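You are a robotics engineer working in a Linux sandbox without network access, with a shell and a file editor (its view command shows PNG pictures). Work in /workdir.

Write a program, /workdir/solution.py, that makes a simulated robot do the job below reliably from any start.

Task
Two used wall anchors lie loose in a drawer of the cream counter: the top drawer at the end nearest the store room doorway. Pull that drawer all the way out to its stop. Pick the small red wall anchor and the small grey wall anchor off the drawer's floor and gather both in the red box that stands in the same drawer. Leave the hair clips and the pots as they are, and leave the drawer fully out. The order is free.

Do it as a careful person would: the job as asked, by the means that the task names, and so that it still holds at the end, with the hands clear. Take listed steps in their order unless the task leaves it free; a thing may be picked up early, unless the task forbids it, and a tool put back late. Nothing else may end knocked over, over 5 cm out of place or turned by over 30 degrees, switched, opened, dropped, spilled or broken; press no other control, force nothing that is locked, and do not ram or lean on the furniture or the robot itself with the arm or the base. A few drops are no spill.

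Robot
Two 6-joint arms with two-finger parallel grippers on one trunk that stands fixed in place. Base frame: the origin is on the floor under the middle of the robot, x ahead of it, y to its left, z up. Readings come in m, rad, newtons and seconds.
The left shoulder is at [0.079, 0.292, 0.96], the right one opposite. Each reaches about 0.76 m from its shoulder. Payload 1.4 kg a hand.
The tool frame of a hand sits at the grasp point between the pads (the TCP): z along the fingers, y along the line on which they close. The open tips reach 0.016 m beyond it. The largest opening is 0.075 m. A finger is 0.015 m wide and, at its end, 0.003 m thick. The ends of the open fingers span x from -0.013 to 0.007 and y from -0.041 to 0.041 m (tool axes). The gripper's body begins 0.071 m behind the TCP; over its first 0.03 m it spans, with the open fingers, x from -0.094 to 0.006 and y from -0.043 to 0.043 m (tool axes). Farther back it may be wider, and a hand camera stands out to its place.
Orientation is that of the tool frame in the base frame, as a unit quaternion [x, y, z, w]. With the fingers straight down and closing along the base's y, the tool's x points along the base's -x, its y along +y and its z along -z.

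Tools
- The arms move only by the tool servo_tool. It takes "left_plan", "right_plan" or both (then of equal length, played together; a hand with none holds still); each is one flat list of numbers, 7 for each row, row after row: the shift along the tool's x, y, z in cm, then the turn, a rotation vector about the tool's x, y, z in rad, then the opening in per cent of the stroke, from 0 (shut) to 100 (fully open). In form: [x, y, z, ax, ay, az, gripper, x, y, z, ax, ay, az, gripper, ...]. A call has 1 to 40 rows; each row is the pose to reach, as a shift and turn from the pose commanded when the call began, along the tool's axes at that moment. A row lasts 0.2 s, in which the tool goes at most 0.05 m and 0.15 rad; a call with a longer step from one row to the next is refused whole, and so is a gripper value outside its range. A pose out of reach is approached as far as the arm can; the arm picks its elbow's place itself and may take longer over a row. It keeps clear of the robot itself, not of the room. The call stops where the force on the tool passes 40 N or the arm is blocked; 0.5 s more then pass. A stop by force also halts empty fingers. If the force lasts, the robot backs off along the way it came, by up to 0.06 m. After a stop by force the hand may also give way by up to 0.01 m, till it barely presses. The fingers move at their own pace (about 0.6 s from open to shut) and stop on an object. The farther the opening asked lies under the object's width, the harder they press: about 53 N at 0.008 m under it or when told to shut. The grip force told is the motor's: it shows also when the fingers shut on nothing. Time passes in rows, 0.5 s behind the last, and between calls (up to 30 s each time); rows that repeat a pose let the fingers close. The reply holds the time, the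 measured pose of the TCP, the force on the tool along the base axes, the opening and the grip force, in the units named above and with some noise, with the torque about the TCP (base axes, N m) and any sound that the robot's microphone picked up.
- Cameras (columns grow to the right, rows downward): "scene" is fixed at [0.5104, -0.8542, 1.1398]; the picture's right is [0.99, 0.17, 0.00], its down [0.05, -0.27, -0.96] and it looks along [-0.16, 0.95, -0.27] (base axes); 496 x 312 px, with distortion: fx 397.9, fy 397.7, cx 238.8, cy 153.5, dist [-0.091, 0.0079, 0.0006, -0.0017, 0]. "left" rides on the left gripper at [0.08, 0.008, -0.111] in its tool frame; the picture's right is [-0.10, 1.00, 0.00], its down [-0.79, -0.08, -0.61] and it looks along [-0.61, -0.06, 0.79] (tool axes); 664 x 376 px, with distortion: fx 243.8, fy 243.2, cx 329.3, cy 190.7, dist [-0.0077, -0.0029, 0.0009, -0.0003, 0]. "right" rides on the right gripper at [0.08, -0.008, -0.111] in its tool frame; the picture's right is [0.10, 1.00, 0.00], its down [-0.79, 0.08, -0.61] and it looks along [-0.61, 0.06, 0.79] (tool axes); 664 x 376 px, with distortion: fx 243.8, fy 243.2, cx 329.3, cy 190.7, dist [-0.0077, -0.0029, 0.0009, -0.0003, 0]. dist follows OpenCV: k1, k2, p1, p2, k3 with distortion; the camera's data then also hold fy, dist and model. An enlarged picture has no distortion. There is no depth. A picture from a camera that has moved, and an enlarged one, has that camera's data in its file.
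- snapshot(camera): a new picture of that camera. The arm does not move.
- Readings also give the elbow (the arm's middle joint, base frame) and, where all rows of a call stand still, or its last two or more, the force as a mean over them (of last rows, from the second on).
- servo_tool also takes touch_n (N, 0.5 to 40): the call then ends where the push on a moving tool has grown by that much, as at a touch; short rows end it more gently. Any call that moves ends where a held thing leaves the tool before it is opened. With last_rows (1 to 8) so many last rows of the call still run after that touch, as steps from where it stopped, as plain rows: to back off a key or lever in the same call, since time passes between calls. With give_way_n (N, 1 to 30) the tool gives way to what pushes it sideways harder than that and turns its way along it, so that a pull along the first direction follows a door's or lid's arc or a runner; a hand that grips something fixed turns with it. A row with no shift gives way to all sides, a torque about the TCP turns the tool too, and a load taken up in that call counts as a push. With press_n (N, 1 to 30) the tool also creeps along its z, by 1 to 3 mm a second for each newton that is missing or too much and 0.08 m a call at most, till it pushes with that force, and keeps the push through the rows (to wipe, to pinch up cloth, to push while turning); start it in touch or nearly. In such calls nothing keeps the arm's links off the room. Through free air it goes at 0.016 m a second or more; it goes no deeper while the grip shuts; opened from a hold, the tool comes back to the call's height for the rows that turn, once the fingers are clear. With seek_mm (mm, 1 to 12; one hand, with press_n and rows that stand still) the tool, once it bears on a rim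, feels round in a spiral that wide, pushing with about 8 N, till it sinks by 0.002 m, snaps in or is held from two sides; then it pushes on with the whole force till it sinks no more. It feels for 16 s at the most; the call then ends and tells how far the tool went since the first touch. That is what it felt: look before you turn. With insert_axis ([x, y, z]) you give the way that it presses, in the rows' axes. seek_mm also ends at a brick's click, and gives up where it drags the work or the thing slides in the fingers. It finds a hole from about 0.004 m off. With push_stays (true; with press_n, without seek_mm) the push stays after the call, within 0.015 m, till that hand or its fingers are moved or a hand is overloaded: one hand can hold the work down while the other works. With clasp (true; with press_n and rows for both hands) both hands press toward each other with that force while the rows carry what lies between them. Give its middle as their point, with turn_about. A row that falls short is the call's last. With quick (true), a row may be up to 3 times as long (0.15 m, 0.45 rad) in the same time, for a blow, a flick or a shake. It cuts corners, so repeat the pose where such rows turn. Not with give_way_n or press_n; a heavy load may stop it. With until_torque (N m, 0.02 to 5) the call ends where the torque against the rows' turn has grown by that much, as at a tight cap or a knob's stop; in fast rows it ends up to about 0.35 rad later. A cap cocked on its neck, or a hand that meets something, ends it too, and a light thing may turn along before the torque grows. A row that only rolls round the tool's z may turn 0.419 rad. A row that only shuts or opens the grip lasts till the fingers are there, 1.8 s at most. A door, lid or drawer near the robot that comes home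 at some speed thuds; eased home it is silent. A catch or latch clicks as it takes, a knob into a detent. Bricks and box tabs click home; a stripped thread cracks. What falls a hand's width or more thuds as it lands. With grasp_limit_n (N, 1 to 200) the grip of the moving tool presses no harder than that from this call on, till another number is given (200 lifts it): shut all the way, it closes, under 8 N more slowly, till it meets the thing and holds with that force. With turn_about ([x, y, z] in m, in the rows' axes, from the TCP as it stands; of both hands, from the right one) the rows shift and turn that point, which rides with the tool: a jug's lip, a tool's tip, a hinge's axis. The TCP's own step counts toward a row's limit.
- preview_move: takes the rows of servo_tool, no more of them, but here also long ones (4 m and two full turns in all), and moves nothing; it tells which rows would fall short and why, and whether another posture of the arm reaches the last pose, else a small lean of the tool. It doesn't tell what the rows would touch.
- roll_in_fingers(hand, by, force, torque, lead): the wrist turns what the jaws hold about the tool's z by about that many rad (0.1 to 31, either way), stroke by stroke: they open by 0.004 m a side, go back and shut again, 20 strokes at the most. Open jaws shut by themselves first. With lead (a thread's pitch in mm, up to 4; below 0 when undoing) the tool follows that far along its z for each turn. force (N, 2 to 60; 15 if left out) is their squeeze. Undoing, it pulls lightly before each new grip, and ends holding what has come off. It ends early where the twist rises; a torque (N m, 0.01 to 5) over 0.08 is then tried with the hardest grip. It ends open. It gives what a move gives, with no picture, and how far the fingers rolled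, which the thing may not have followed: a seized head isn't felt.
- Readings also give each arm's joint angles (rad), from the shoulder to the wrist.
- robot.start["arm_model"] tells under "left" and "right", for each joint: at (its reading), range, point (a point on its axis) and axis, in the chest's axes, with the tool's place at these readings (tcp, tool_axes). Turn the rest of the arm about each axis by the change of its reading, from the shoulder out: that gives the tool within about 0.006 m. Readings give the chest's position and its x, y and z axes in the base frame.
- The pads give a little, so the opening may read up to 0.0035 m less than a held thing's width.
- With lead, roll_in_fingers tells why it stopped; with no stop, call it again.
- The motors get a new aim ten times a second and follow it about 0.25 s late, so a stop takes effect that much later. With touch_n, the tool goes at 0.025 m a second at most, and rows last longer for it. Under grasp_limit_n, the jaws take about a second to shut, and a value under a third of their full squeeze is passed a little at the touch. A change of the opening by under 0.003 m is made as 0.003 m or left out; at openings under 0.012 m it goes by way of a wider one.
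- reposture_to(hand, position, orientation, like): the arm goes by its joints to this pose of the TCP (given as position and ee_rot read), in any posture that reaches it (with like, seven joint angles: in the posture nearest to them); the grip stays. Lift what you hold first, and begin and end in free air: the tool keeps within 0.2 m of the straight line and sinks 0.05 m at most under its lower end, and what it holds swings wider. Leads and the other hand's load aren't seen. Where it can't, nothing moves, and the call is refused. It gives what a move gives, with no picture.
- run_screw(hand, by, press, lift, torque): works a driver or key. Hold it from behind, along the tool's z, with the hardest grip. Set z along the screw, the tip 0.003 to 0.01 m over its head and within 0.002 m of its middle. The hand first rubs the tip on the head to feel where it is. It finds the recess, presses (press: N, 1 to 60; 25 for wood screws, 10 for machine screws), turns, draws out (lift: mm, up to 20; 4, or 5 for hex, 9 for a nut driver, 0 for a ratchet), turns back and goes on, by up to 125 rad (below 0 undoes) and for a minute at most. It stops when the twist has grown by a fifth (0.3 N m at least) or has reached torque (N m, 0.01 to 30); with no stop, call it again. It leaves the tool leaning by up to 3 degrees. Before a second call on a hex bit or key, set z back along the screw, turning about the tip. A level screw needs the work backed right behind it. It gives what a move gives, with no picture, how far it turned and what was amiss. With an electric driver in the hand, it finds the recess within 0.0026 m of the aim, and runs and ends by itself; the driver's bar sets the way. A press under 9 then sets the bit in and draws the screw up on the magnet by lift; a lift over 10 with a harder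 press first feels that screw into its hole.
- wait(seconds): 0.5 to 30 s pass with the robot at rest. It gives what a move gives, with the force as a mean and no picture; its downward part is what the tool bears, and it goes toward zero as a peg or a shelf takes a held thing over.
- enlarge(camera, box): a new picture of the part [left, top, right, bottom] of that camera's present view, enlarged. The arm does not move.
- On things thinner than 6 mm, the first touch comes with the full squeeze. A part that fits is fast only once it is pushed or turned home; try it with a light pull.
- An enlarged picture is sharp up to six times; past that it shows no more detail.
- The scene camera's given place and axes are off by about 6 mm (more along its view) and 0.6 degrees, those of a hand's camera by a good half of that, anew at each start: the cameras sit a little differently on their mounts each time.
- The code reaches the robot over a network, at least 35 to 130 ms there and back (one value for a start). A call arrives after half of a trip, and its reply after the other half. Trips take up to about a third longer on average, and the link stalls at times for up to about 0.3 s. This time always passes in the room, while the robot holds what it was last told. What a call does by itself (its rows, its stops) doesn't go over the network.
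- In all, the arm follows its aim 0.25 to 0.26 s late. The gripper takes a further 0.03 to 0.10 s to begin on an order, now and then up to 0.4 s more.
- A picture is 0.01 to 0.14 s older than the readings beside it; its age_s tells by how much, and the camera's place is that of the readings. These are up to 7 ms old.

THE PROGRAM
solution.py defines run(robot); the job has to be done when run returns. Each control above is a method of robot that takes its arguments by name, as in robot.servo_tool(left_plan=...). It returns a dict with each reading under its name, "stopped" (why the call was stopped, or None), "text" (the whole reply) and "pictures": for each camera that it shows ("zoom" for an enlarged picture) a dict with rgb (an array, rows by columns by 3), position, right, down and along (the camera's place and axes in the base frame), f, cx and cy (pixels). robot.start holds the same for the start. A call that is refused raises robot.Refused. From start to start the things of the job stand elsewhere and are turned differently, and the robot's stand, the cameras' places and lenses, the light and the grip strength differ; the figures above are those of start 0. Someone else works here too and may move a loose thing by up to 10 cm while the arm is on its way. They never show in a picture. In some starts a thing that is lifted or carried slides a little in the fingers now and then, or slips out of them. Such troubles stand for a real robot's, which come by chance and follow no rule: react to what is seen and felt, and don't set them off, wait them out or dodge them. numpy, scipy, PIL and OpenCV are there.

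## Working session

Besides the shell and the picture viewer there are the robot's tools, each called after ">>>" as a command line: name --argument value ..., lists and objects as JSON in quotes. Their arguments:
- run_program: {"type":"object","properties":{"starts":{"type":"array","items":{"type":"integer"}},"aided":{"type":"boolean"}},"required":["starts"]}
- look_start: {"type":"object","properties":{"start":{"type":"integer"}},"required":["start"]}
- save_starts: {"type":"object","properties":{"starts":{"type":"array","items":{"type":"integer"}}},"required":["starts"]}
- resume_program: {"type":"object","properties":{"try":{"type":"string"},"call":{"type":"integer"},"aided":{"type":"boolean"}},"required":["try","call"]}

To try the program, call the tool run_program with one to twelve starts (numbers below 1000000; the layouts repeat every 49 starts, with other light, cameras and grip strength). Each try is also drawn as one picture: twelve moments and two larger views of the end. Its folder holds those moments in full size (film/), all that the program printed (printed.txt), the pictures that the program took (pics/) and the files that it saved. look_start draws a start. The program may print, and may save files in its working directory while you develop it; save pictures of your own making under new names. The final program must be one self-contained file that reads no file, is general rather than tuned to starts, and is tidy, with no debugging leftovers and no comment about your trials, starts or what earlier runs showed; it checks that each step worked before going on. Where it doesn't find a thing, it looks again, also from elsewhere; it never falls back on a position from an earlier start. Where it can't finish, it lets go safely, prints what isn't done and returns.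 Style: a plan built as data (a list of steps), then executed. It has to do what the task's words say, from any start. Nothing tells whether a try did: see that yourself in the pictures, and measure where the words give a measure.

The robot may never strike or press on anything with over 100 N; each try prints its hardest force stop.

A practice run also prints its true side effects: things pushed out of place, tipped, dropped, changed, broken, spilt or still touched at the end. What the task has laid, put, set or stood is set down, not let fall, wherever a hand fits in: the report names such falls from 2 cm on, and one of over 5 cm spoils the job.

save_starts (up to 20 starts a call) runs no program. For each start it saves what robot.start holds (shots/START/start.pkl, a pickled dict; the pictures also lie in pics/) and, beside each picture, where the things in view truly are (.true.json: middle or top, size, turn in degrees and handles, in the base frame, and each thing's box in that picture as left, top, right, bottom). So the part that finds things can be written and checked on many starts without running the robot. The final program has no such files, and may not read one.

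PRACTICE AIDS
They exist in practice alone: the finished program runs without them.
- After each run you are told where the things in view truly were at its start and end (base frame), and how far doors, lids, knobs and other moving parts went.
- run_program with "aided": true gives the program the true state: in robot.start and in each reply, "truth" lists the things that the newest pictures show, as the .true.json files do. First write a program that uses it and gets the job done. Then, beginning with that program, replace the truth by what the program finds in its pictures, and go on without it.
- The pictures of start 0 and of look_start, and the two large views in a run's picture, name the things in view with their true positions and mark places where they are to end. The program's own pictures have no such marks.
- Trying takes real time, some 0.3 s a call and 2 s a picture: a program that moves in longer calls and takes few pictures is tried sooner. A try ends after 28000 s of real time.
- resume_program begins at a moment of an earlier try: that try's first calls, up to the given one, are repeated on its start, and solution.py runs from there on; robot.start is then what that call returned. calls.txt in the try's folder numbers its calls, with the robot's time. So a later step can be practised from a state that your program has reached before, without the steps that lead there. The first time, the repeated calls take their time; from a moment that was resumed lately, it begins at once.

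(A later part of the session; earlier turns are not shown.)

```bash
cd /workdir; cat src/c_find.py; cat tools/dev.py; cat tools/lg.sh tools/build.sh
```

```text
# ---------------------------------------------------------------------------------------- what lies in the drawer
# These places are in the drawer's frame, which is the counter's moved out with the drawer.

ANCHOR_LENGTH, ANCHOR_RADIUS = 0.038, 0.0043
BOX_HALF, BOX_CORNER, BOX_RIM, BOX_FLOOR = np.array([0.05, 0.04]), 0.011, FLOOR + 0.045, FLOOR + 0.003
POT_RADIUS, POT_RING, POT_TOP = 0.036, 0.0295, FLOOR + 0.04
CELL = 0.001
MAP_X, MAP_Y = np.arange(0.02, 0.55, CELL), np.arange(-0.24, 0.24, CELL)
MAP = grid(MAP_X, MAP_Y).reshape(len(MAP_X), len(MAP_Y), 2)
INSIDE = np.clip(MAP, [INNER_FRONT + 0.004, 0.004 - INNER_SIDE], [INNER_BACK - 0.004, INNER_SIDE - 0.004])
LYING = FLOOR + ANCHOR_RADIUS
COLOURS = "red", "grey"

Anchor = namedtuple("Anchor", "centre angle sightings")
Patch = namedtuple("Patch", "centre angle length misfit")


def cells(places):
    """The map's column and row of places."""
    return ((places[..., :2] - MAP[0, 0]) / CELL)[..., ::-1]


def at_height(places, z):
    return np.concatenate([places, np.full_like(places[..., :1], z)], -1)


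def grown(mask, radius):
    disc = cv2.getStructuringElement(cv2.MORPH_ELLIPSE, (2 * radius + 1,) * 2)
    return cv2.dilate(mask.astype(np.uint8), disc) > 0


def wall_gap(places):
    """How far inside the drawer's walls places are."""
    x, y = places[..., 0], places[..., 1]
    return np.min([x - INNER_FRONT, INNER_BACK - x, INNER_SIDE - np.abs(y)], 0)


def box_frame(box):
    return pose((box[0], box[1], 0), (0, 0, box[2]))


def box_outline(box):
    """Points round the box's rim and round its foot."""
    corners = np.repeat([[1, 1], [-1, 1], [-1, -1], [1, -1]], 3, 0) * (BOX_HALF - BOX_CORNER)
    rim = corners + BOX_CORNER * heading(np.pi / 4 * (2 * np.arange(4)[:, None] + np.arange(3)).ravel())[:, :2]
    return carried(box_frame(box), np.r_[at_height(rim, BOX_RIM), at_height(rim, FLOOR)])


def same_place(box, other):
    return norm(box[:2] - other[:2]) < 0.007 and abs(np.sin(box[2] - other[2])) < 0.1


def pot_outline(pot):
    rim = pot + POT_RADIUS * heading(np.arange(16) * np.pi / 8)[:, :2]
    return np.r_[at_height(rim, POT_TOP), at_height(rim, FLOOR)]


def anchor_points(anchor):
    along = np.linspace(-1, 1, 7)[:, None] * (ANCHOR_LENGTH / 2 - ANCHOR_RADIUS)
    return at_height(anchor.centre, LYING) + along * heading(anchor.angle)


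def into_wall(anchor):
    """The shift by which an anchor was seen sunk into a wall, where it cannot lie."""
    reach = np.abs(anchor_points(anchor)[0, :2] - anchor.centre) + ANCHOR_RADIUS
    return anchor.centre - np.clip(anchor.centre, [INNER_FRONT, -INNER_SIDE] + reach, [INNER_BACK, INNER_SIDE] - reach)


class DrawerMap:
    """A view redrawn as from straight above, true to scale at one height; `odd` is how it differs from the wood."""

    def __init__(self, view, height):
        self.eye, self.height, self.out = view.pose[:3, 3] + [view.out, 0, 0], height, view.out
        pixels = view.pixels(at_height(MAP - [view.out, 0], height))
        behind = hidden(self.eye, at_height(INSIDE, height), furniture(view.out) + [view.out, 0, 0])
        self.seen = view.in_sight(pixels) & ~behind
        self.tones = cv2.GaussianBlur(sample(view.tones, pixels), (0, 0), 0.8)
        hue = np.abs(self.tones[..., 2] - 0.12) < 0.2
        self.wood = np.median(self.tones[self.seen & hue], 0) if (self.seen & hue).any() else np.zeros(3)
        woody = self.seen & (np.abs(self.tones[..., 2] - self.wood[2]) < 0.22)
        rough = np.where(woody[..., None], self.tones - self.wood, 0)
        smooth = cv2.medianBlur(np.clip(128 + rough * [50, 200, 200], 0, 255).astype(np.uint8), 41)
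        self.odd = self.tones - self.wood - (smooth - 128.0) / [50, 200, 200]
        light, warm, ruddy = np.moveaxis(self.odd, -1, 0)
        self.red = self.seen & (ruddy > 0.3) & (ruddy > 0.65 * warm)
        self.bare = (np.abs(ruddy) < 0.14) & (-0.11 < warm) & (warm < 0.35)
        self.strange = (np.abs(ruddy) > 0.2) | (warm < -0.15) | (light < -0.8)

    def cast(self, points):
        """Where points of the drawer show in this map."""
        return self.eye + (points - self.eye) * (self.height - self.eye[2]) / (points[..., 2:] - self.eye[2])

    def silhouette(self, outline):
        mask = np.zeros(self.seen.shape, np.uint8)
        cv2.fillConvexPoly(mask, cv2.convexHull((16 * cells(self.cast(outline))).round().astype(np.int32)), 1, shift=4)
        return mask > 0

    def find_box(self, known):
        """The place and turn of the box whose silhouette covers the large red patch, if the view leaves no doubt;
        else the known box, unless it is seen to be gone."""
        if known is not None:
            shown = self.silhouette(box_outline(known)) & self.seen
            known = None if shown.sum() > 1500 and self.red[shown].mean() < 0.55 else known
        patch = grown(~grown(~self.red, 8), 11) & self.red & (self.odd[..., 2] > 0.5)
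        if patch.sum() < 1500:
            return known
        hull, border = self.silhouette(at_height(MAP[patch], self.height)), grown(~self.seen, 4)
        side, top = (np.where(hull | border, self.red, np.clip(self.odd[..., 2] / least * 3 - 3, -1, 1))
                     for least in (0.2, 0.5))

        def merit(box):
            outline = box_outline(box)
            moved = 1 if known is None else norm(np.r_[box[:2] - known[:2], 0.05 * np.sin(box[2] - known[2])])
            in_wall = max(-0.004 - wall_gap(outline).min(), 0)
            whole, mouth = self.silhouette(outline), self.silhouette(outline[:12])
            return top[mouth].sum() + side[whole & ~mouth].sum() + 400 * np.exp(-(moved / 0.02) ** 2) - 2e5 * in_wall

        def climb(box, sizes):
            best = merit(box)
            for size in sizes:
                steps = size * np.r_[np.eye(3), -np.eye(3)] * [1, 1, 20]
                while True:
                    merits = [merit(box + step) for step in steps]
                    if max(merits) <= best:
                        break
                    box, best = box + steps[np.argmax(merits)], max(merits)
            return box

        middle = MAP[patch].mean(0)
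        middle -= (self.eye[:2] - middle) * (BOX_RIM - FLOOR) / 2 / (self.eye[2] - self.height)
        starts = [np.r_[middle, turn] for turn in np.arange(6) * np.pi / 6] + ([] if known is None else [known])
        fits = [climb(start, (0.008, 0.004, 0.002)) for start in starts]
        box = climb(max(fits, key=merit), (0.001, 0.0005))
        rivals = [*fits, *(box + grid(*[[-0.0071, 0, 0.0071]] * 2, [-0.15, 0, 0.15]))]
        lead = merit(box) - max(merit(rival) for rival in rivals if not same_place(rival, box))
        self.debug3 = box, lead, merit(box), (self.silhouette(box_outline(box)) & self.seen).sum(), None if known is None else merit(box) - merit(known)  # DEV
        if lead > 150 and merit(box) > 0.65 * (self.silhouette(box_outline(box)) & self.seen).sum():
            return box
        moved = known is None or (norm(box[:2] - known[:2]) > 0.015 and merit(box) > merit(known) + 600)
        return None if moved else known

    def find_pots(self, known):
        """The middles of the black lids with their white rings; a known one stays unless it is seen to be gone."""
        span = np.arange(-45, 46) * CELL
        radius, seen = np.hypot(*np.meshgrid(span, span)), self.seen[..., None].astype(np.float32)

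        def round_about(inner, outer):
            ring = (inner <= radius) & (radius < outer)
            sums = cv2.filter2D(np.dstack([self.tones[..., :2] * seen, seen]), -1, ring / ring.sum(),
                                borderType=cv2.BORDER_CONSTANT)
            return np.moveaxis(sums[..., :2] / np.maximum(sums[..., 2:], 0.01), -1, 0), sums[..., 2]

        (white, _), shown = round_about(POT_RING - 0.001, POT_RING + 0.001)
        black = np.maximum(*(round_about(POT_RING + by - 0.001, POT_RING + by + 0.001)[0][0] for by in (-0.004, 0.004)))
        neutral = self.wood[1] - round_about(0, POT_RING)[0][1]
        pots = [pot for pot in known if lookup((shown < 0.7) | grown(neutral > 0.1, 8), cells(pot))]
        likely = (white - black > 0.25) & (neutral > 0.15) & (shown > 0.5) & (wall_gap(MAP) > POT_RADIUS - 0.008)
        merit = (white - black + neutral) * shown * likely
        while merit.max() > 0.2:
            best = np.unravel_index(merit.argmax(), merit.shape)
            self.debug2.append((merit[best], (white - black)[best], neutral[best], shown[best]))  # DEV
            merit[norm(MAP - MAP[best]) < 1.7 * POT_RADIUS] = 0
            pots = [other for other in pots if norm(other - MAP[best]) > 1.5 * POT_RADIUS] + [MAP[best]]
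        return pots

    def strength(self, colour):
        """How much each place looks like an anchor of this colour; nothing where it does not."""
        _, warm, ruddy = np.moveaxis(self.odd, -1, 0)
        if colour == "red":
            return ruddy * (self.red & (warm > 0.35 * ruddy))
        return -warm * (warm < -0.11) * ~grown(self.seen & ((ruddy > 0.2) | (ruddy < -0.28)), 2)

    def patches(self, colour, free):
        """The patches of this colour on the floor that is free to see, with how ill each fits an anchor."""
        strength = self.strength(colour) * free
        count, labels, stats, _ = cv2.connectedComponentsWithStats((strength > 0).astype(np.uint8))
        patches = []
        for k in 1 + np.flatnonzero(stats[1:, cv2.CC_STAT_AREA] > 120):
            patch = labels == k
            patch &= strength > 0.4 * np.percentile(strength[patch], 90)
            axes = np.linalg.eigh(np.cov(MAP[patch].T))[1][:, ::-1]
            along, across = (MAP[patch] @ axes).T
            ends = np.percentile(along, [0.5, 99.5])
            length, width = np.ptp(ends) + CELL, 3.7 * across.std()
            centre = axes @ [ends.mean(), across.mean()]
            slant = np.abs((centre - self.eye[:2]) @ axes) / (self.eye[2] - LYING)

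            def strips(lengthwise, crosswise):
                return np.array([cells(centre + side * grid(lengthwise, crosswise) @ axes.T) for side in (1, -1)])

            beyond = strips(length / 2 + np.arange(0.004, 0.0075, CELL), [-CELL, 0, CELL])
            beside = strips(np.linspace(-0.3, 0.3, 7) * length, [width / 2 + 0.003])
            tone = np.median(self.odd[patch], 0)
            taper = abs(np.log((along > ends.mean()).sum() / max((along < ends.mean()).sum(), 1) + 1e-6))
            misfit = max(abs(length - ANCHOR_LENGTH - 0.002) / 0.008,
                         abs(width - 2 * ANCHOR_RADIUS * np.hypot(1, slant[1])) / 0.004,
                         (1 - patch.sum() * CELL**2 / (length * width)) / 0.4, taper / 0.45,
                         (1 - lookup(free, beyond).mean(1).min()) / 0.3,
                         (1 - lookup(self.bare, beyond).mean(1).min()) / 0.6,
                         (1 - lookup(self.bare & free, beside).mean(1).max()) / 0.35,
                         norm(slant) / 2.2, abs(tone[0] + 0.42) / 0.55 if colour == "grey" else 0)
            self.debug.append((colour, centre, length, width, misfit, tone, slant, taper, patch.sum() * CELL**2 / (length * width), lookup(free, beyond).mean(1), lookup(self.bare, beyond).mean(1), lookup(self.bare & free, beside).mean(1)))  # DEV
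            if wall_gap(centre) > -0.002 and centre[0] < self.out + 0.08:
                patches.append(Patch(centre, np.arctan2(axes[1, 0], axes[0, 0]), length, misfit))
        return sorted(patches, key=lambda patch: patch.misfit)

    def find_anchor(self, colour, free, known):
        """The anchor of this colour; the known one stays unless it is seen again, or seen to be gone or a clip."""
        patches = self.patches(colour, free)
        if known is not None:
            near = [patch for patch in patches if norm(patch.centre - known.centre) < 0.018]
            points = cells(anchor_points(known))
            shown = lookup(~grown(~free, 3), points)
            gone = shown.sum() >= 4 and not lookup(grown(self.strength(colour) > 0, 4), points)[shown].any()
            if near and near[0].misfit < 1:
                return Anchor(*near[0][:2], known.sightings + 1)
            if not gone and not any(0.052 < patch.length < 0.062 for patch in near):
                return known
        return Anchor(*patches[0][:2], 1) if patches and patches[0].misfit < 1 else None


class Contents:
    """What the pictures have shown in the drawer so far."""

    def __init__(self):
        self.box, self.pots, self.anchors, self.boxed = None, [], dict.fromkeys(COLOURS), {}
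        self.clutter = np.zeros(MAP.shape[:2], bool)
        self.unseen = np.ones(MAP.shape[:2], bool)

    def update(self, view):
        floor = DrawerMap(view, LYING)
        view.floor, floor.debug, floor.debug2 = floor, [], []  # DEV
        if floor.eye[2] > WALL_TOP:
            tops = DrawerMap(view, POT_TOP)
            tops.debug2 = floor.debug2  # DEV
            self.box, self.pots = tops.find_box(self.box), tops.find_pots(self.pots)
        tall = grown(~grown(~floor.red, 11), 12)
        for outline in self.outlines():
            tall |= grown(floor.silhouette(outline), 2)
        free = floor.seen & ~tall
        floor.free = free  # DEV
        self.clutter[free] = floor.strange[free]
        self.unseen &= grown(~free, 12)
        self.anchors = {colour: floor.find_anchor(colour, free, known) for colour, known in self.anchors.items()}

    def outlines(self):
        return [pot_outline(pot) for pot in self.pots] + ([] if self.box is None else [box_outline(self.box)])

    def blocks(self):
        """Blocks that stand for the box and the pots where it matters what they hide."""
        inset = np.array([0.006, 0.006, 0])
        return np.reshape([[outline.min(0) + inset, outline.max(0) - inset] for outline in self.outlines()], (-1, 2, 3))

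    def distance(self, spare=None):
        """A function that tells how far points are from the things in the drawer, but for the anchor to spare."""
        low = self.clutter & (wall_gap(MAP) > 0.004)
        low = grown(~grown(~low, 1), 1)
        if spare is not None:
            low &= norm(MAP[:, :, None] - anchor_points(spare)[:, :2]).min(-1) > 0.011
        if self.box is not None:
            low &= norm(MAP - self.box[:2]) > BOX_HALF[0]
        apart = cv2.distanceTransform((~low).astype(np.uint8), cv2.DIST_L2, 3) * CELL

        def measure(points):
            def upright(beside, top):
                above = points[..., 2] - top
                return np.hypot(np.maximum(beside, 0), np.maximum(above, 0)) + np.minimum(np.maximum(beside, above), 0)

            gaps = [upright(lookup(apart, cells(points)) + 0.001, LYING + ANCHOR_RADIUS) + 0.001]
            gaps += [upright(norm(points[..., :2] - pot) - POT_RADIUS, POT_TOP) for pot in self.pots]
            if self.box is not None:
                over = np.abs(carried(inv(box_frame(self.box)), points)[..., :2]) - BOX_HALF + BOX_CORNER
                outside = norm(np.maximum(over, 0)) + np.minimum(over.max(-1), 0) - BOX_CORNER
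                gaps.append(upright(np.abs(outside + 0.002) - 0.002, BOX_RIM))
            return np.min(gaps, 0)

        return measure




# ======== dev tail
import pickle as _pk, time as _tm, traceback as _tb
np.set_printoptions(precision=1, suppress=True, linewidth=220)
_print = print
def print(*a):
    with open('log.txt', 'a') as f: _print(*a, file=f)
    if str(a[0]).startswith(('TROUBLE', 'Not done', 'Traceback')): _print(*[str(x)[-600:] for x in a])
def _slim(rep):
    return {k: v for k, v in rep.items() if k != 'arm_model'}
class _Log:
    def __init__(s, robot):
        s.r = robot; s.start = robot.start; s.Refused = robot.Refused; s.n = 0; s.save('start', {}, robot.start)
    def save(s, name, kw, rep):
        _pk.dump((name, kw, _slim(rep)), open(f'call{s.n:03d}.pkl', 'wb')); s.n += 1
        if 'truth' in rep: s.truth = rep['truth']
    def __getattr__(s, name):
        def f(**kw):
            rep = getattr(s.r, name)(**kw); s.save(name, kw, rep); return rep
        return f
def _wrap(cls, name, after):
    o = getattr(cls, name)
    def f(self, *a, **k):
        t = _tm.process_time(); r = o(self, *a, **k); after(self, r, _tm.process_time() - t, *a, **k); return r
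    setattr(cls, name, f)
def _who():
    return '<'.join(f.name for f in _tb.extract_stack()[::-1] if f.name in Job.__dict__ or f.name in('settle','travel','back_off','grip','park'))
def _play(j, r, t, hand, legs, *a, **k):
    T = j.tool(hand); A = j.aimed(hand)
    print(f"#{j.robot.n-1} t{j.reply['clock']:.0f} {hand[0]} {_who()} legs{len(legs)} at", (T[:3, 3] + [j.estimate.out, 0, 0]) * 1000, 'lag', (T - A)[:3, 3] * 1000, '%.1fd' % np.degrees(norm(between(T, A)[3:])),
          'F', np.array(j.reply[hand + '_ft_force']), 'w %.1f' % (1000 * j.width(hand)), r or '', [k for k in j.reply if 'reach' in k or 'meet' in k or 'sound' in k or 'heard' in k] or '')
def _truth(j):
    out = []
    D = [t for t in j.robot.start.get('truth', []) if 'far right top drawer' in t['name']]
    if not D: return ''
    a = -np.array(D[0]['axis']); a /= norm(a); A = np.array([a, np.cross(UP, a), UP]).T; o = np.array(D[0]['handles'][0]) * [1, 1, 0]
    d = [t['now'] for t in j.robot.truth if 'far right top drawer' in t['name']]
    d = d[0] if d else j.estimate.out
    for t in j.robot.truth:
        if 'anchor' in t['name'] or 'spent' in t['name']:
            X = A.T @ (np.array(t['centre']) - o) + [d, 0, 0]
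            out.append('%s(%.0f %.0f %.0f y%.0f)' % (t['name'][0], *(X * 1000), (t['yaw'] - np.degrees(np.arctan2(a[1], a[0]))) % 180))
    return 'TRUE out %.1f ' % (d * 1000) + ' '.join(out)
def _look(j, r, t, hand):
    v = j.last_view[hand]; c = j.contents; f = v.fit
    print(f"#{j.robot.n-1} LOOK {hand[0]} {r} {f.found}/{f.expected} chi{f.surprise:.0f} step", f.step[:3] * 1000, np.degrees(f.step[3:6]), 'out %.1f' % (1000 * j.estimate.out), 
          '' if c.box is None else 'box(%.0f %.0f y%.0f)' % (c.box[0] * 1000, c.box[1] * 1000, np.degrees(c.box[2]) % 180),
          *['%s(%.0f %.0f y%.0f n%d)' % (k, *(a.centre * 1000), np.degrees(a.angle) % 180, a.sightings) for k, a in c.anchors.items() if a], 'pots', np.ravel(c.pots) * 1000, _truth(j), '%.1fs' % t)
    _pk.dump(dict(hand=hand, pose=v.pose, out=v.out, mount=j.estimate.mount[hand], w=j.width(hand), fitted=r), open(f'look{j.robot.n-1:03d}.pkl', 'wb'))
_wrap(Hands, 'play', _play); _wrap(Hands, 'look', _look)
_wrap(Job, 'plan_grasp', lambda j, r, t, *a: r and print('  GRASP', r.hand, 'yaw,lean,roll', j.note[:3], 'off', j.note[3] * 1000, 'open', r.pinch.opening, 'cost %.2f' % r.cost, 'z %.1f' % (r.pose[2, 3] * 1000), '%.1fs' % t))
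_wrap(Job, 'plan_release', lambda j, r, t: print('  RELEASE', j.note[:2] * 1000, j.note[2:], 'z %.1f' % (r[2, 3] * 1000), '%.1fs' % t))
_run = run
def run(robot):
    try: _run(_Log(robot))
    except Exception: print(_tb.format_exc())
#!/bin/bash
# lg.sh run from to
awk -v a=$2 -v b=$3 '/^#/{n=substr($1,2)+0} n>=a&&n<=b' runs/$1/log.txt | sed 's/ pots \[[^]]*\]//; s/<gather//; s/<line_up<pinch//; s/ legs/ L/; s/  */ /g; s/\[ /[/g' | cut -c1-${4:-215}
#!/bin/bash
# build.sh [devtail]
cd /workdir; cat src/[a-y]_*.py > tools/prog.py
if [ -n "$1" ]; then cat tools/prog.py "$@" > solution.py; fi
```

>>> run_program --starts '[13,16,7]' --aided true

```text
start 13: the program ran to its end; ended at 246 s after 82 calls; force stops 0; side effects: none; picture: runs/015_start13/film.png
truly, at the start (base frame, m): grooming counter far right top drawer middle [0.809, 0.05, 0.729], slid to 0.0 (shut 0.0, open 0.39)
truly, at the end (base frame, m): grooming counter far right top drawer middle [0.42, 0.05, 0.729], slid to 0.3897 (shut 0.0, open 0.39); wall anchor middle [0.441, -0.086, 0.703], turned -166.0 degrees; spent battery box middle [0.445, -0.096, 0.719], turned 104.0 degrees; wall anchor middle [0.433, -0.107, 0.703], turned 2.0 degrees
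truly, parts that move: grooming counter far right top drawer slides from 0 (shut) to 390 (open) mm: 0 at the start, 0 to 390 on the way, 389.7 at the end; grooming counter far right second drawer slides from 0 (shut) to 390 (open) mm: 0 at the start, 0 to 0 on the way, 0 at the end; pink toothbrush button slides from 0 (shut) to 3 (open) mm: -0 at the start, -0 to -0 on the way, -0 at the end; hair dryer switch slides from 0 (shut) to 28 (open) mm: -0 at the start, -0 to -0 on the way, -0 at the end

start 16: the program ran to its end; ended at 286 s after 90 calls; force stops 0; side effects: none; picture: runs/015_start16/film.png
truly, at the start (base frame, m): grooming counter far right top drawer middle [0.859, 0.05, 0.729], slid to 0.0 (shut 0.0, open 0.39)
truly, at the end (base frame, m): grooming counter far right top drawer middle [0.469, 0.05, 0.729], slid to 0.3899 (shut 0.0, open 0.39); wall anchor middle [0.432, -0.029, 0.703], turned -93.0 degrees; spent battery box middle [0.444, -0.028, 0.719], turned -3.0 degrees; wall anchor middle [0.454, -0.031, 0.703], turned -96.0 degrees
truly, parts that move: grooming counter far right top drawer slides from 0 (shut) to 390 (open) mm: 0 at the start, 0 to 390 on the way, 389.9 at the end; grooming counter far right second drawer slides from 0 (shut) to 390 (open) mm: 0 at the start, 0 to 0 on the way, 0 at the end; pink toothbrush button slides from 0 (shut) to 3 (open) mm: -0 at the start, -0 to -0 on the way, -0 at the end; blue toothbrush button slides from 0 (shut) to 3 (open) mm: -0 at the start, -0 to -0 on the way, -0 at the end

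start 7: the program ran to its end; ended at 286 s after 85 calls; force stops 0; side effects: none; picture: runs/015_start7/film.png
truly, at the start (base frame, m): grooming counter far right top drawer middle [0.809, 0.05, 0.729], slid to 0.0 (shut 0.0, open 0.39); hair brush middle [0.71, 0.262, 0.895], turned -88.0 degrees
truly, at the end (base frame, m): grooming counter far right top drawer middle [0.42, 0.05, 0.729], slid to 0.3897 (shut 0.0, open 0.39); wall anchor middle [0.321, -0.066, 0.703], turned 92.0 degrees; spent battery box middle [0.328, -0.078, 0.719], turned 105.0 degrees; wall anchor middle [0.334, -0.095, 0.703], turned -166.0 degrees; hair clip middle [0.295, 0.118, 0.699], turned -90.0 degrees
truly, parts that move: grooming counter far right top drawer slides from 0 (shut) to 390 (open) mm: 0 at the start, 0 to 390 on the way, 389.7 at the end; grooming counter far right second drawer slides from 0 (shut) to 390 (open) mm: 0 at the start, 0 to 0 on the way, 0 at the end; pink toothbrush button slides from 0 (shut) to 3 (open) mm: -0 at the start, -0 to -0 on the way, -0 at the end
TROUBLE put the grey anchor in the box - the anchor is not in sight
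```

```bash
cd /workdir; tools/lg.sh 015_start13 25 200 | grep -v "settle<\|travel<"; echo; tools/lg.sh 015_start7 25 200 | grep -v "settle<\|travel<"
```

```text
#25 t78 l back_off<draw_to_stop L2 at [87.2 2.6 890.7] lag [-2.4 0.4 -6.4] 0.9d F [-0.3 -1.9 -1.8] w 0.0 
#26 LOOK l True 305/311 chi1 step [-1.2 -0. -1.4] [0. 0.1 -0. ] out 388.9 box(238 -146 y104) red(329 -52 y51 n1) TRUE out 390.0 s(240 -146 719 y104) w(332 -202 700 y18) 3.4s
#28 LOOK l True 273/311 chi2 step [0.5 -0.3 -1. ] [0.1 -0.2 0.1] out 388.6 box(238 -146 y104) red(323 -54 y57 n2) TRUE out 390.0 w(325 -54 700 y57) s(240 -146 719 y104) w(332 -202 700 y18) 2.5s
 GRASP left yaw,lean,roll [0. 15. -8.] off 0.0 open 0.028 cost 0.55 z 715.4 1.5s
#30 LOOK l True 158/180 chi7 step [2.2 -2.2 -1.6] [-0.1 -0.2 -0.1] out 389.5 box(238 -146 y104) red(325 -57 y57 n3) TRUE out 390.0 w(325 -54 700 y57) 2.0s
#32 LOOK l True 123/153 chi1 step [0. -0.3 -1. ] [0.1 -0. 0.1] out 389.6 box(238 -146 y104) red(325 -58 y57 n4) TRUE out 390.0 w(325 -54 700 y57) s(240 -146 719 y104) 2.1s
#36 LOOK l True 51/55 chi0 step [0. -0.3 0. ] [0. -0. -0.] out 389.6 box(238 -146 y104) red(325 -58 y56 n5) TRUE out 390.0 w(325 -54 700 y57) s(240 -146 719 y104) 2.0s
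#37 t109 l touch_down<take L1 at [322.3 -60.7 715.8] lag [-0.2 -1.1 11.7] 0.5d F [-2.3 0.7 3.3] w 27.9 
#38 t111 l grip<take L1 at [321.9 -60.1 714.8] lag [-0.6 -0.5 10.7] 0.2d F [-2.9 1.1 3.5] w 15.2 
#39 t113 l grip<take L1 at [326.1 -62.9 714.7] lag [3.6 -3.3 10.5] 1.0d F [-1.5 0.7 2.4] w 6.5 
 RELEASE [12. 0.] [0. 20. 0. 2. 0.6] z 720.0 0.5s
#40 t117 l carry_to_box L1 at [320.7 -59.3 776. ] lag [-2.1 1.2 -7.4] 0.8d F [-1.9 1. -1.3] w 6.5 
#42 LOOK l True 132/168 chi8 step [3.1 -1.1 5.8] [-0. 0.8 -0.3] out 389.4 box(239 -147 y101) TRUE out 390.0 w(236 -126 759 y15) s(240 -146 719 y104) w(332 -202 700 y18) 2.7s
#46 t131 l touch_down<lower L1 at [231.2 -135.1 722.6] lag [0.6 0.8 6.7] 0.3d F [-4.7 6.3 2.4] w 6.5 
#47 t134 l grip<let_go L1 at [231.8 -134.6 722.6] lag [1.1 1.3 6.7] 0.4d F [-0.6 0.9 0.3] w 17.7 
#48 t137 l back_off<let_go L1 at [229.6 -132.2 777.8] lag [-2.1 2.5 -11.2] 1.0d F [0.8 -0.4 -1.1] w 17.7 
#49 LOOK l True 137/171 chi1 step [0. 0.6 1. ] [-0.1 0. -0.1] out 389.4 box(241 -146 y101) TRUE out 390.0 w(236 -136 703 y14) s(240 -146 719 y104) w(332 -202 700 y18) 2.2s
#51 LOOK l True 245/257 chi1 step [-1.4 1.2 -0.9] [-0.3 -0.3 0.3] out 389.4 box(239 -146 y102) TRUE out 390.0 w(236 -136 703 y14) s(240 -146 719 y104) w(332 -202 700 y18) 3.0s
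#53 LOOK l True 198/220 chi2 step [0.4 1.4 -0.1] [0.1 0.2 -0.2] out 389.3 box(239 -148 y104) TRUE out 390.0 w(236 -136 703 y14) s(240 -146 719 y104) w(332 -202 700 y18) 3.6s
#56 LOOK r True 223/257 chi1 step [-0.2 -2.7 0.3] [-0.1 -0.1 0. ] out 389.2 box(238 -148 y103) grey(332 -201 y17 n1) TRUE out 390.0 w(236 -136 703 y14) s(240 -146 719 y104) w(332 -202 700 y18) 3.0s
#58 LOOK r True 153/169 chi3 step [4.7 2.1 0.2] [0.4 0.5 -0.1] out 389.3 box(238 -148 y104) grey(333 -202 y17 n2) TRUE out 390.0 w(236 -136 703 y14) s(240 -146 719 y104) w(332 -202 700 y18) 2.8s
 GRASP right yaw,lean,roll [160. 30. -24.] off 10.0 open 0.02 cost 7.37 z 716.7 4.0s
#60 LOOK r True 167/170 chi3 step [-1.2 2. -0.4] [0.6 0. -0. ] out 389.2 box(238 -148 y104) grey(333 -202 y17 n2) TRUE out 390.0 w(236 -136 703 y14) s(240 -146 719 y104) w(332 -202 700 y18) 1.8s
#62 LOOK r True 83/91 chi4 step [0.8 -1. 1.1] [-0.2 0.2 0.4] out 389.1 box(237 -146 y104) grey(335 -201 y22 n3) TRUE out 390.0 w(236 -136 703 y14) s(240 -146 719 y104) w(332 -202 700 y18) 2.4s
#66 LOOK r True 28/30 chi0 step [0. -0.5 -0.1] [-0. 0. -0.] out 389.1 box(237 -146 y104) grey(335 -201 y22 n3) TRUE out 390.0 w(236 -136 703 y14) s(240 -146 719 y104) w(332 -202 700 y18) 1.0s
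#67 t204 r touch_down<take L1 at [335.9 -191. 716.6] lag [2. 3.1 13.3] 0.7d F [-3.2 -1.2 4.6] w 19.8 
#68 t206 r grip<take L1 at [338.2 -190. 715.8] lag [4.2 4. 12.5] 1.2d F [-1.8 0.1 3.8] w 14.9 
#69 t208 r grip<take L1 at [339.1 -190.3 715.4] lag [5.1 3.7 12.1] 1.1d F [-2.1 -0.9 4. ] w 6.5 
 RELEASE [-12. 9.] [0. 20. -10. 2. 0.8] z 722.9 0.7s
#70 t212 r carry_to_box L1 at [332. -191.8 774.1] lag [-4.1 -1.3 -10.6] 1.4d F [4.8 3. -3.2] w 6.5 
#72 LOOK r True 103/119 chi3 step [-1.1 0. -0.1] [-0. -0.4 -0.4] out 389.1 box(238 -146 y106) TRUE out 389.7 w(236 -136 703 y14) s(240 -146 719 y104) w(229 -164 767 y7) 2.9s
#76 t226 r touch_down<lower L1 at [237.8 -155.6 721.7] lag [3.2 0.6 6.2] 0.7d F [-0.3 0.2 2.9] w 6.5 
#77 t228 r grip<let_go L1 at [237.4 -155.1 721.6] lag [2.8 1.1 6.1] 0.7d F [-0.9 -1. 2.3] w 17.7 
#78 t231 r back_off<let_go L1 at [234.3 -157.4 781.2] lag [-3.1 -2.3 -7.8] 1.0d F [0.3 0.4 -2.4] w 17.7 
#79 LOOK r True 111/124 chi0 step [0.2 0.1 0.4] [-0.1 0. -0.1] out 389.1 box(239 -145 y106) TRUE out 389.7 w(236 -136 703 y14) s(240 -146 719 y104) w(228 -157 703 y2) 3.1s
#81 LOOK r True 194/205 chi3 step [-0.7 1. 2. ] [-0.1 -0.3 0.2] out 388.7 box(239 -147 y104) TRUE out 389.7 w(236 -136 703 y14) s(240 -146 719 y104) w(228 -157 703 y2) 2.8s

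#25 LOOK l True 299/324 chi2 step [-1.7 -0.1 -0.7] [-0. 0.2 0. ] out 388.4 box(121 -127 y106) red(232 -60 y141 n1) grey(267 -198 y3 n2) TRUE out 390.0 w(234 -60 700 y141) s(123 -128 719 y105) w(267 -197 700 y5) 3.6s
#27 LOOK l True 289/305 chi1 step [0.5 0.7 -0.8] [0.2 -0. -0. ] out 388.3 box(121 -127 y106) red(234 -60 y141 n2) grey(268 -197 y5 n3) TRUE out 390.0 w(234 -60 700 y141) s(123 -128 719 y105) w(267 -197 700 y5) 2.3s
 GRASP left yaw,lean,roll [180. 5. 0.] off 0.0 open 0.028 cost 0.36 z 712.5 1.2s
#29 LOOK l True 152/163 chi9 step [1.8 -1.3 2.9] [-0.2 0.5 -0.1] out 388.8 box(125 -127 y106) red(236 -61 y141 n3) grey(268 -197 y5 n3) TRUE out 390.0 w(234 -60 700 y141) s(123 -128 719 y105) w(267 -197 700 y5) 2.5s
#31 LOOK l True 95/99 chi1 step [0.6 0.4 -0.3] [-0. 0.3 0. ] out 388.8 box(122 -127 y104) red(235 -61 y141 n4) grey(268 -197 y5 n3) TRUE out 390.0 w(234 -60 700 y141) s(123 -128 719 y105) w(267 -197 700 y5) 2.5s
#35 LOOK l True 18/21 chi0 step [0.4 -0.1 -0. ] [0. 0. 0.] out 388.8 box(121 -127 y105) red(234 -61 y140 n5) grey(268 -197 y5 n3) TRUE out 390.0 w(234 -60 700 y141) s(123 -128 719 y105) 2.5s
#36 t111 l touch_down<take L1 at [233.6 -59.9 711. ] lag [2.8 0.4 9.5] 0.6d F [-2.6 2.8 2.8] w 27.9 
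#37 t113 l grip<take L1 at [233.8 -59.6 711. ] lag [2.9 0.7 9.5] 0.7d F [-3.2 3.9 2.6] w 15.0 
#38 t116 l grip<take L1 at [234.1 -59.8 711.1] lag [3.2 0.5 9.6] 0.6d F [-4.8 4.9 3.1] w 7.5 
 RELEASE [12. 0.] [-105. 10. 0. 2. 0.8] z 718.0 0.9s
#39 t119 l carry_to_box L1 at [230.9 -57.2 770.1] lag [-2.7 3.4 -10.5] 1.5d F [0.5 0.4 -2.1] w 7.5 
#41 LOOK l True 127/139 chi3 step [-1.3 -0.2 0.1] [0.6 -0.3 0.2] out 388.8 box(121 -126 y105) grey(268 -197 y4 n4) TRUE out 390.0 w(117 -111 763 y90) s(123 -128 719 y105) w(267 -197 700 y5) 2.4s
#45 t134 l touch_down<lower L1 at [118.3 -113.5 717.9] lag [2.1 -2.7 7.1] 0.7d F [0.3 0.3 2. ] w 7.5 
#46 t136 l grip<let_go L1 at [117.7 -112.5 716. ] lag [1.5 -1.6 5.1] 0.8d F [-1.3 -0.3 1. ] w 17.7 
#47 t139 l back_off<let_go L1 at [115.8 -109.2 780.8] lag [-1.9 3.3 -8.2] 1.2d F [2.3 -1.3 -1.5] w 17.7 
#48 LOOK l True 146/148 chi1 step [-0.3 0.5 1. ] [-0. -0. 0.] out 388.7 box(122 -129 y104) grey(268 -198 y4 n5) TRUE out 390.0 w(116 -116 703 y92) s(123 -128 719 y105) w(267 -197 700 y5) 1.9s
 GRASP right yaw,lean,roll [-90. -5. 0.] off 3.000000000000001 open 0.064 cost 3.35 z 712.3 4.0s
#51 LOOK r True 173/212 chi6 step [6.3 -1.7 2.3] [-0.1 -0.4 -0.1] out 388.8 box(120 -130 y106) grey(268 -198 y4 n5) TRUE out 390.0 w(116 -116 703 y92) s(123 -128 719 y105) w(267 -197 700 y5) 2.7s
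#53 LOOK r True 141/149 chi3 step [0.1 -1.8 -0.9] [0. -0. 0.4] out 388.9 box(120 -130 y106) grey(268 -198 y4 n5) TRUE out 390.0 w(116 -116 703 y92) s(123 -128 719 y105) w(267 -197 700 y5) 2.7s
#57 LOOK r True 96/107 chi1 step [-0.5 -0. -0.2] [-0. 0. 0.2] out 388.9 box(120 -132 y105) grey(268 -198 y4 n5) TRUE out 390.0 w(116 -116 703 y92) s(123 -128 719 y105) w(267 -197 700 y5) 2.7s
#58 t182 r touch_down<take L1 at [269. -193.2 711. ] lag [4.9 1.7 9.2] 1.0d F [2. 0.3 3. ] w 63.9 
#59 t184 r grip<take L1 at [267.7 -194. 710.9] lag [3.6 0.9 9.1] 0.6d F [0. 0.1 2.9] w 43.9 
#60 t186 r grip<take L1 at [267.5 -194.2 711. ] lag [3.3 0.6 9.2] 0.5d F [-3.8 -1.3 4. ] w 37.1 
 RELEASE [-24. 0.] [90. 20. 0. 15. 3.2] z 729.5 8.2s
#61 t198 r carry_to_box L1 at [264.4 -196.8 772.1] lag [-3.5 -3.1 -8.2] 1.1d F [0.3 0.4 -2.4] w 37.1 
#63 LOOK r True 182/224 chi7 step [-2.5 -1.5 -0.8] [0.7 0.1 -0.3] out 389.1 box(122 -133 y105) TRUE out 389.7 w(116 -116 703 y92) s(123 -128 719 y105) w(132 -158 776 y14) 3.3s
#66 t211 r touch_down<lower L1 at [129.1 -157. 728.1] lag [3.8 -0.3 3.7] 0.7d F [-0.2 -0.3 1.7] w 37.1 
#67 t213 r grip<let_go L1 at [128.1 -157.5 727.3] lag [2.8 -0.9 2.9] 0.7d F [0.9 -0.7 1.3] w 47.3 
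#68 t216 r back_off<let_go L1 at [125.6 -160. 783.6] lag [-2.5 -2.5 -5.4] 0.7d F [0. 0.1 -1.3] w 47.3 
#69 LOOK r True 174/214 chi0 step [-0.4 -0.1 -0.1] [0.1 0. -0.1] out 389.1 box(121 -132 y105) grey(106 55 y90 n1) TRUE out 389.7 w(116 -116 703 y92) s(123 -128 719 y105) w(129 -145 703 y14) 3.0s
#71 LOOK r True 195/208 chi4 step [-3. 0.6 1.2] [0.2 0.4 0.1] out 389.5 box(121 -132 y105) grey(106 55 y90 n1) TRUE out 389.7 w(116 -116 703 y92) s(123 -128 719 y105) w(129 -145 703 y14) 2.7s
#73 LOOK r True 245/287 chi7 step [-1.9 1.3 0.8] [0. 0.7 0. ] out 389.4 box(122 -131 y105) TRUE out 389.7 w(116 -116 703 y92) s(123 -128 719 y105) w(129 -145 703 y14) 3.6s
#76 LOOK l True 233/260 chi6 step [-0.2 -0.3 -1.6] [-0.6 -0.2 -0.4] out 389.5 box(122 -127 y104) TRUE out 389.7 w(116 -116 703 y92) s(123 -128 719 y105) w(129 -145 703 y14) 3.1s
#78 LOOK l True 263/297 chi5 step [1.8 1.8 1.5] [0.2 0.1 0.2] out 389.0 box(122 -130 y104) TRUE out 389.7 w(116 -116 703 y92) s(123 -128 719 y105) w(129 -145 703 y14) 3.4s
#80 LOOK l True 291/345 chi3 step [-1.8 -0.6 -0.1] [-0. -0.1 0.2] out 388.7 box(122 -129 y105) TRUE out 389.7 w(116 -116 703 y92) s(123 -128 719 y105) w(129 -145 703 y14) 3.0s
#82 LOOK l True 212/253 chi3 step [0.7 0.1 -0.5] [0. 0.2 -0.2] out 389.0 box(122 -127 y105) TRUE out 389.7 w(116 -116 703 y92) s(123 -128 719 y105) w(129 -145 703 y14) 3.3s
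TROUBLE put the grey anchor in the box - the anchor is not in sight
#84 LOOK l True 267/279 chi2 step [0. 1.1 0.3] [-0.4 -0.3 0.3] out 388.5 box(122 -127 y105) TRUE out 389.7 w(116 -116 703 y92) s(123 -128 719 y105) w(129 -145 703 y14) 3.1s
```

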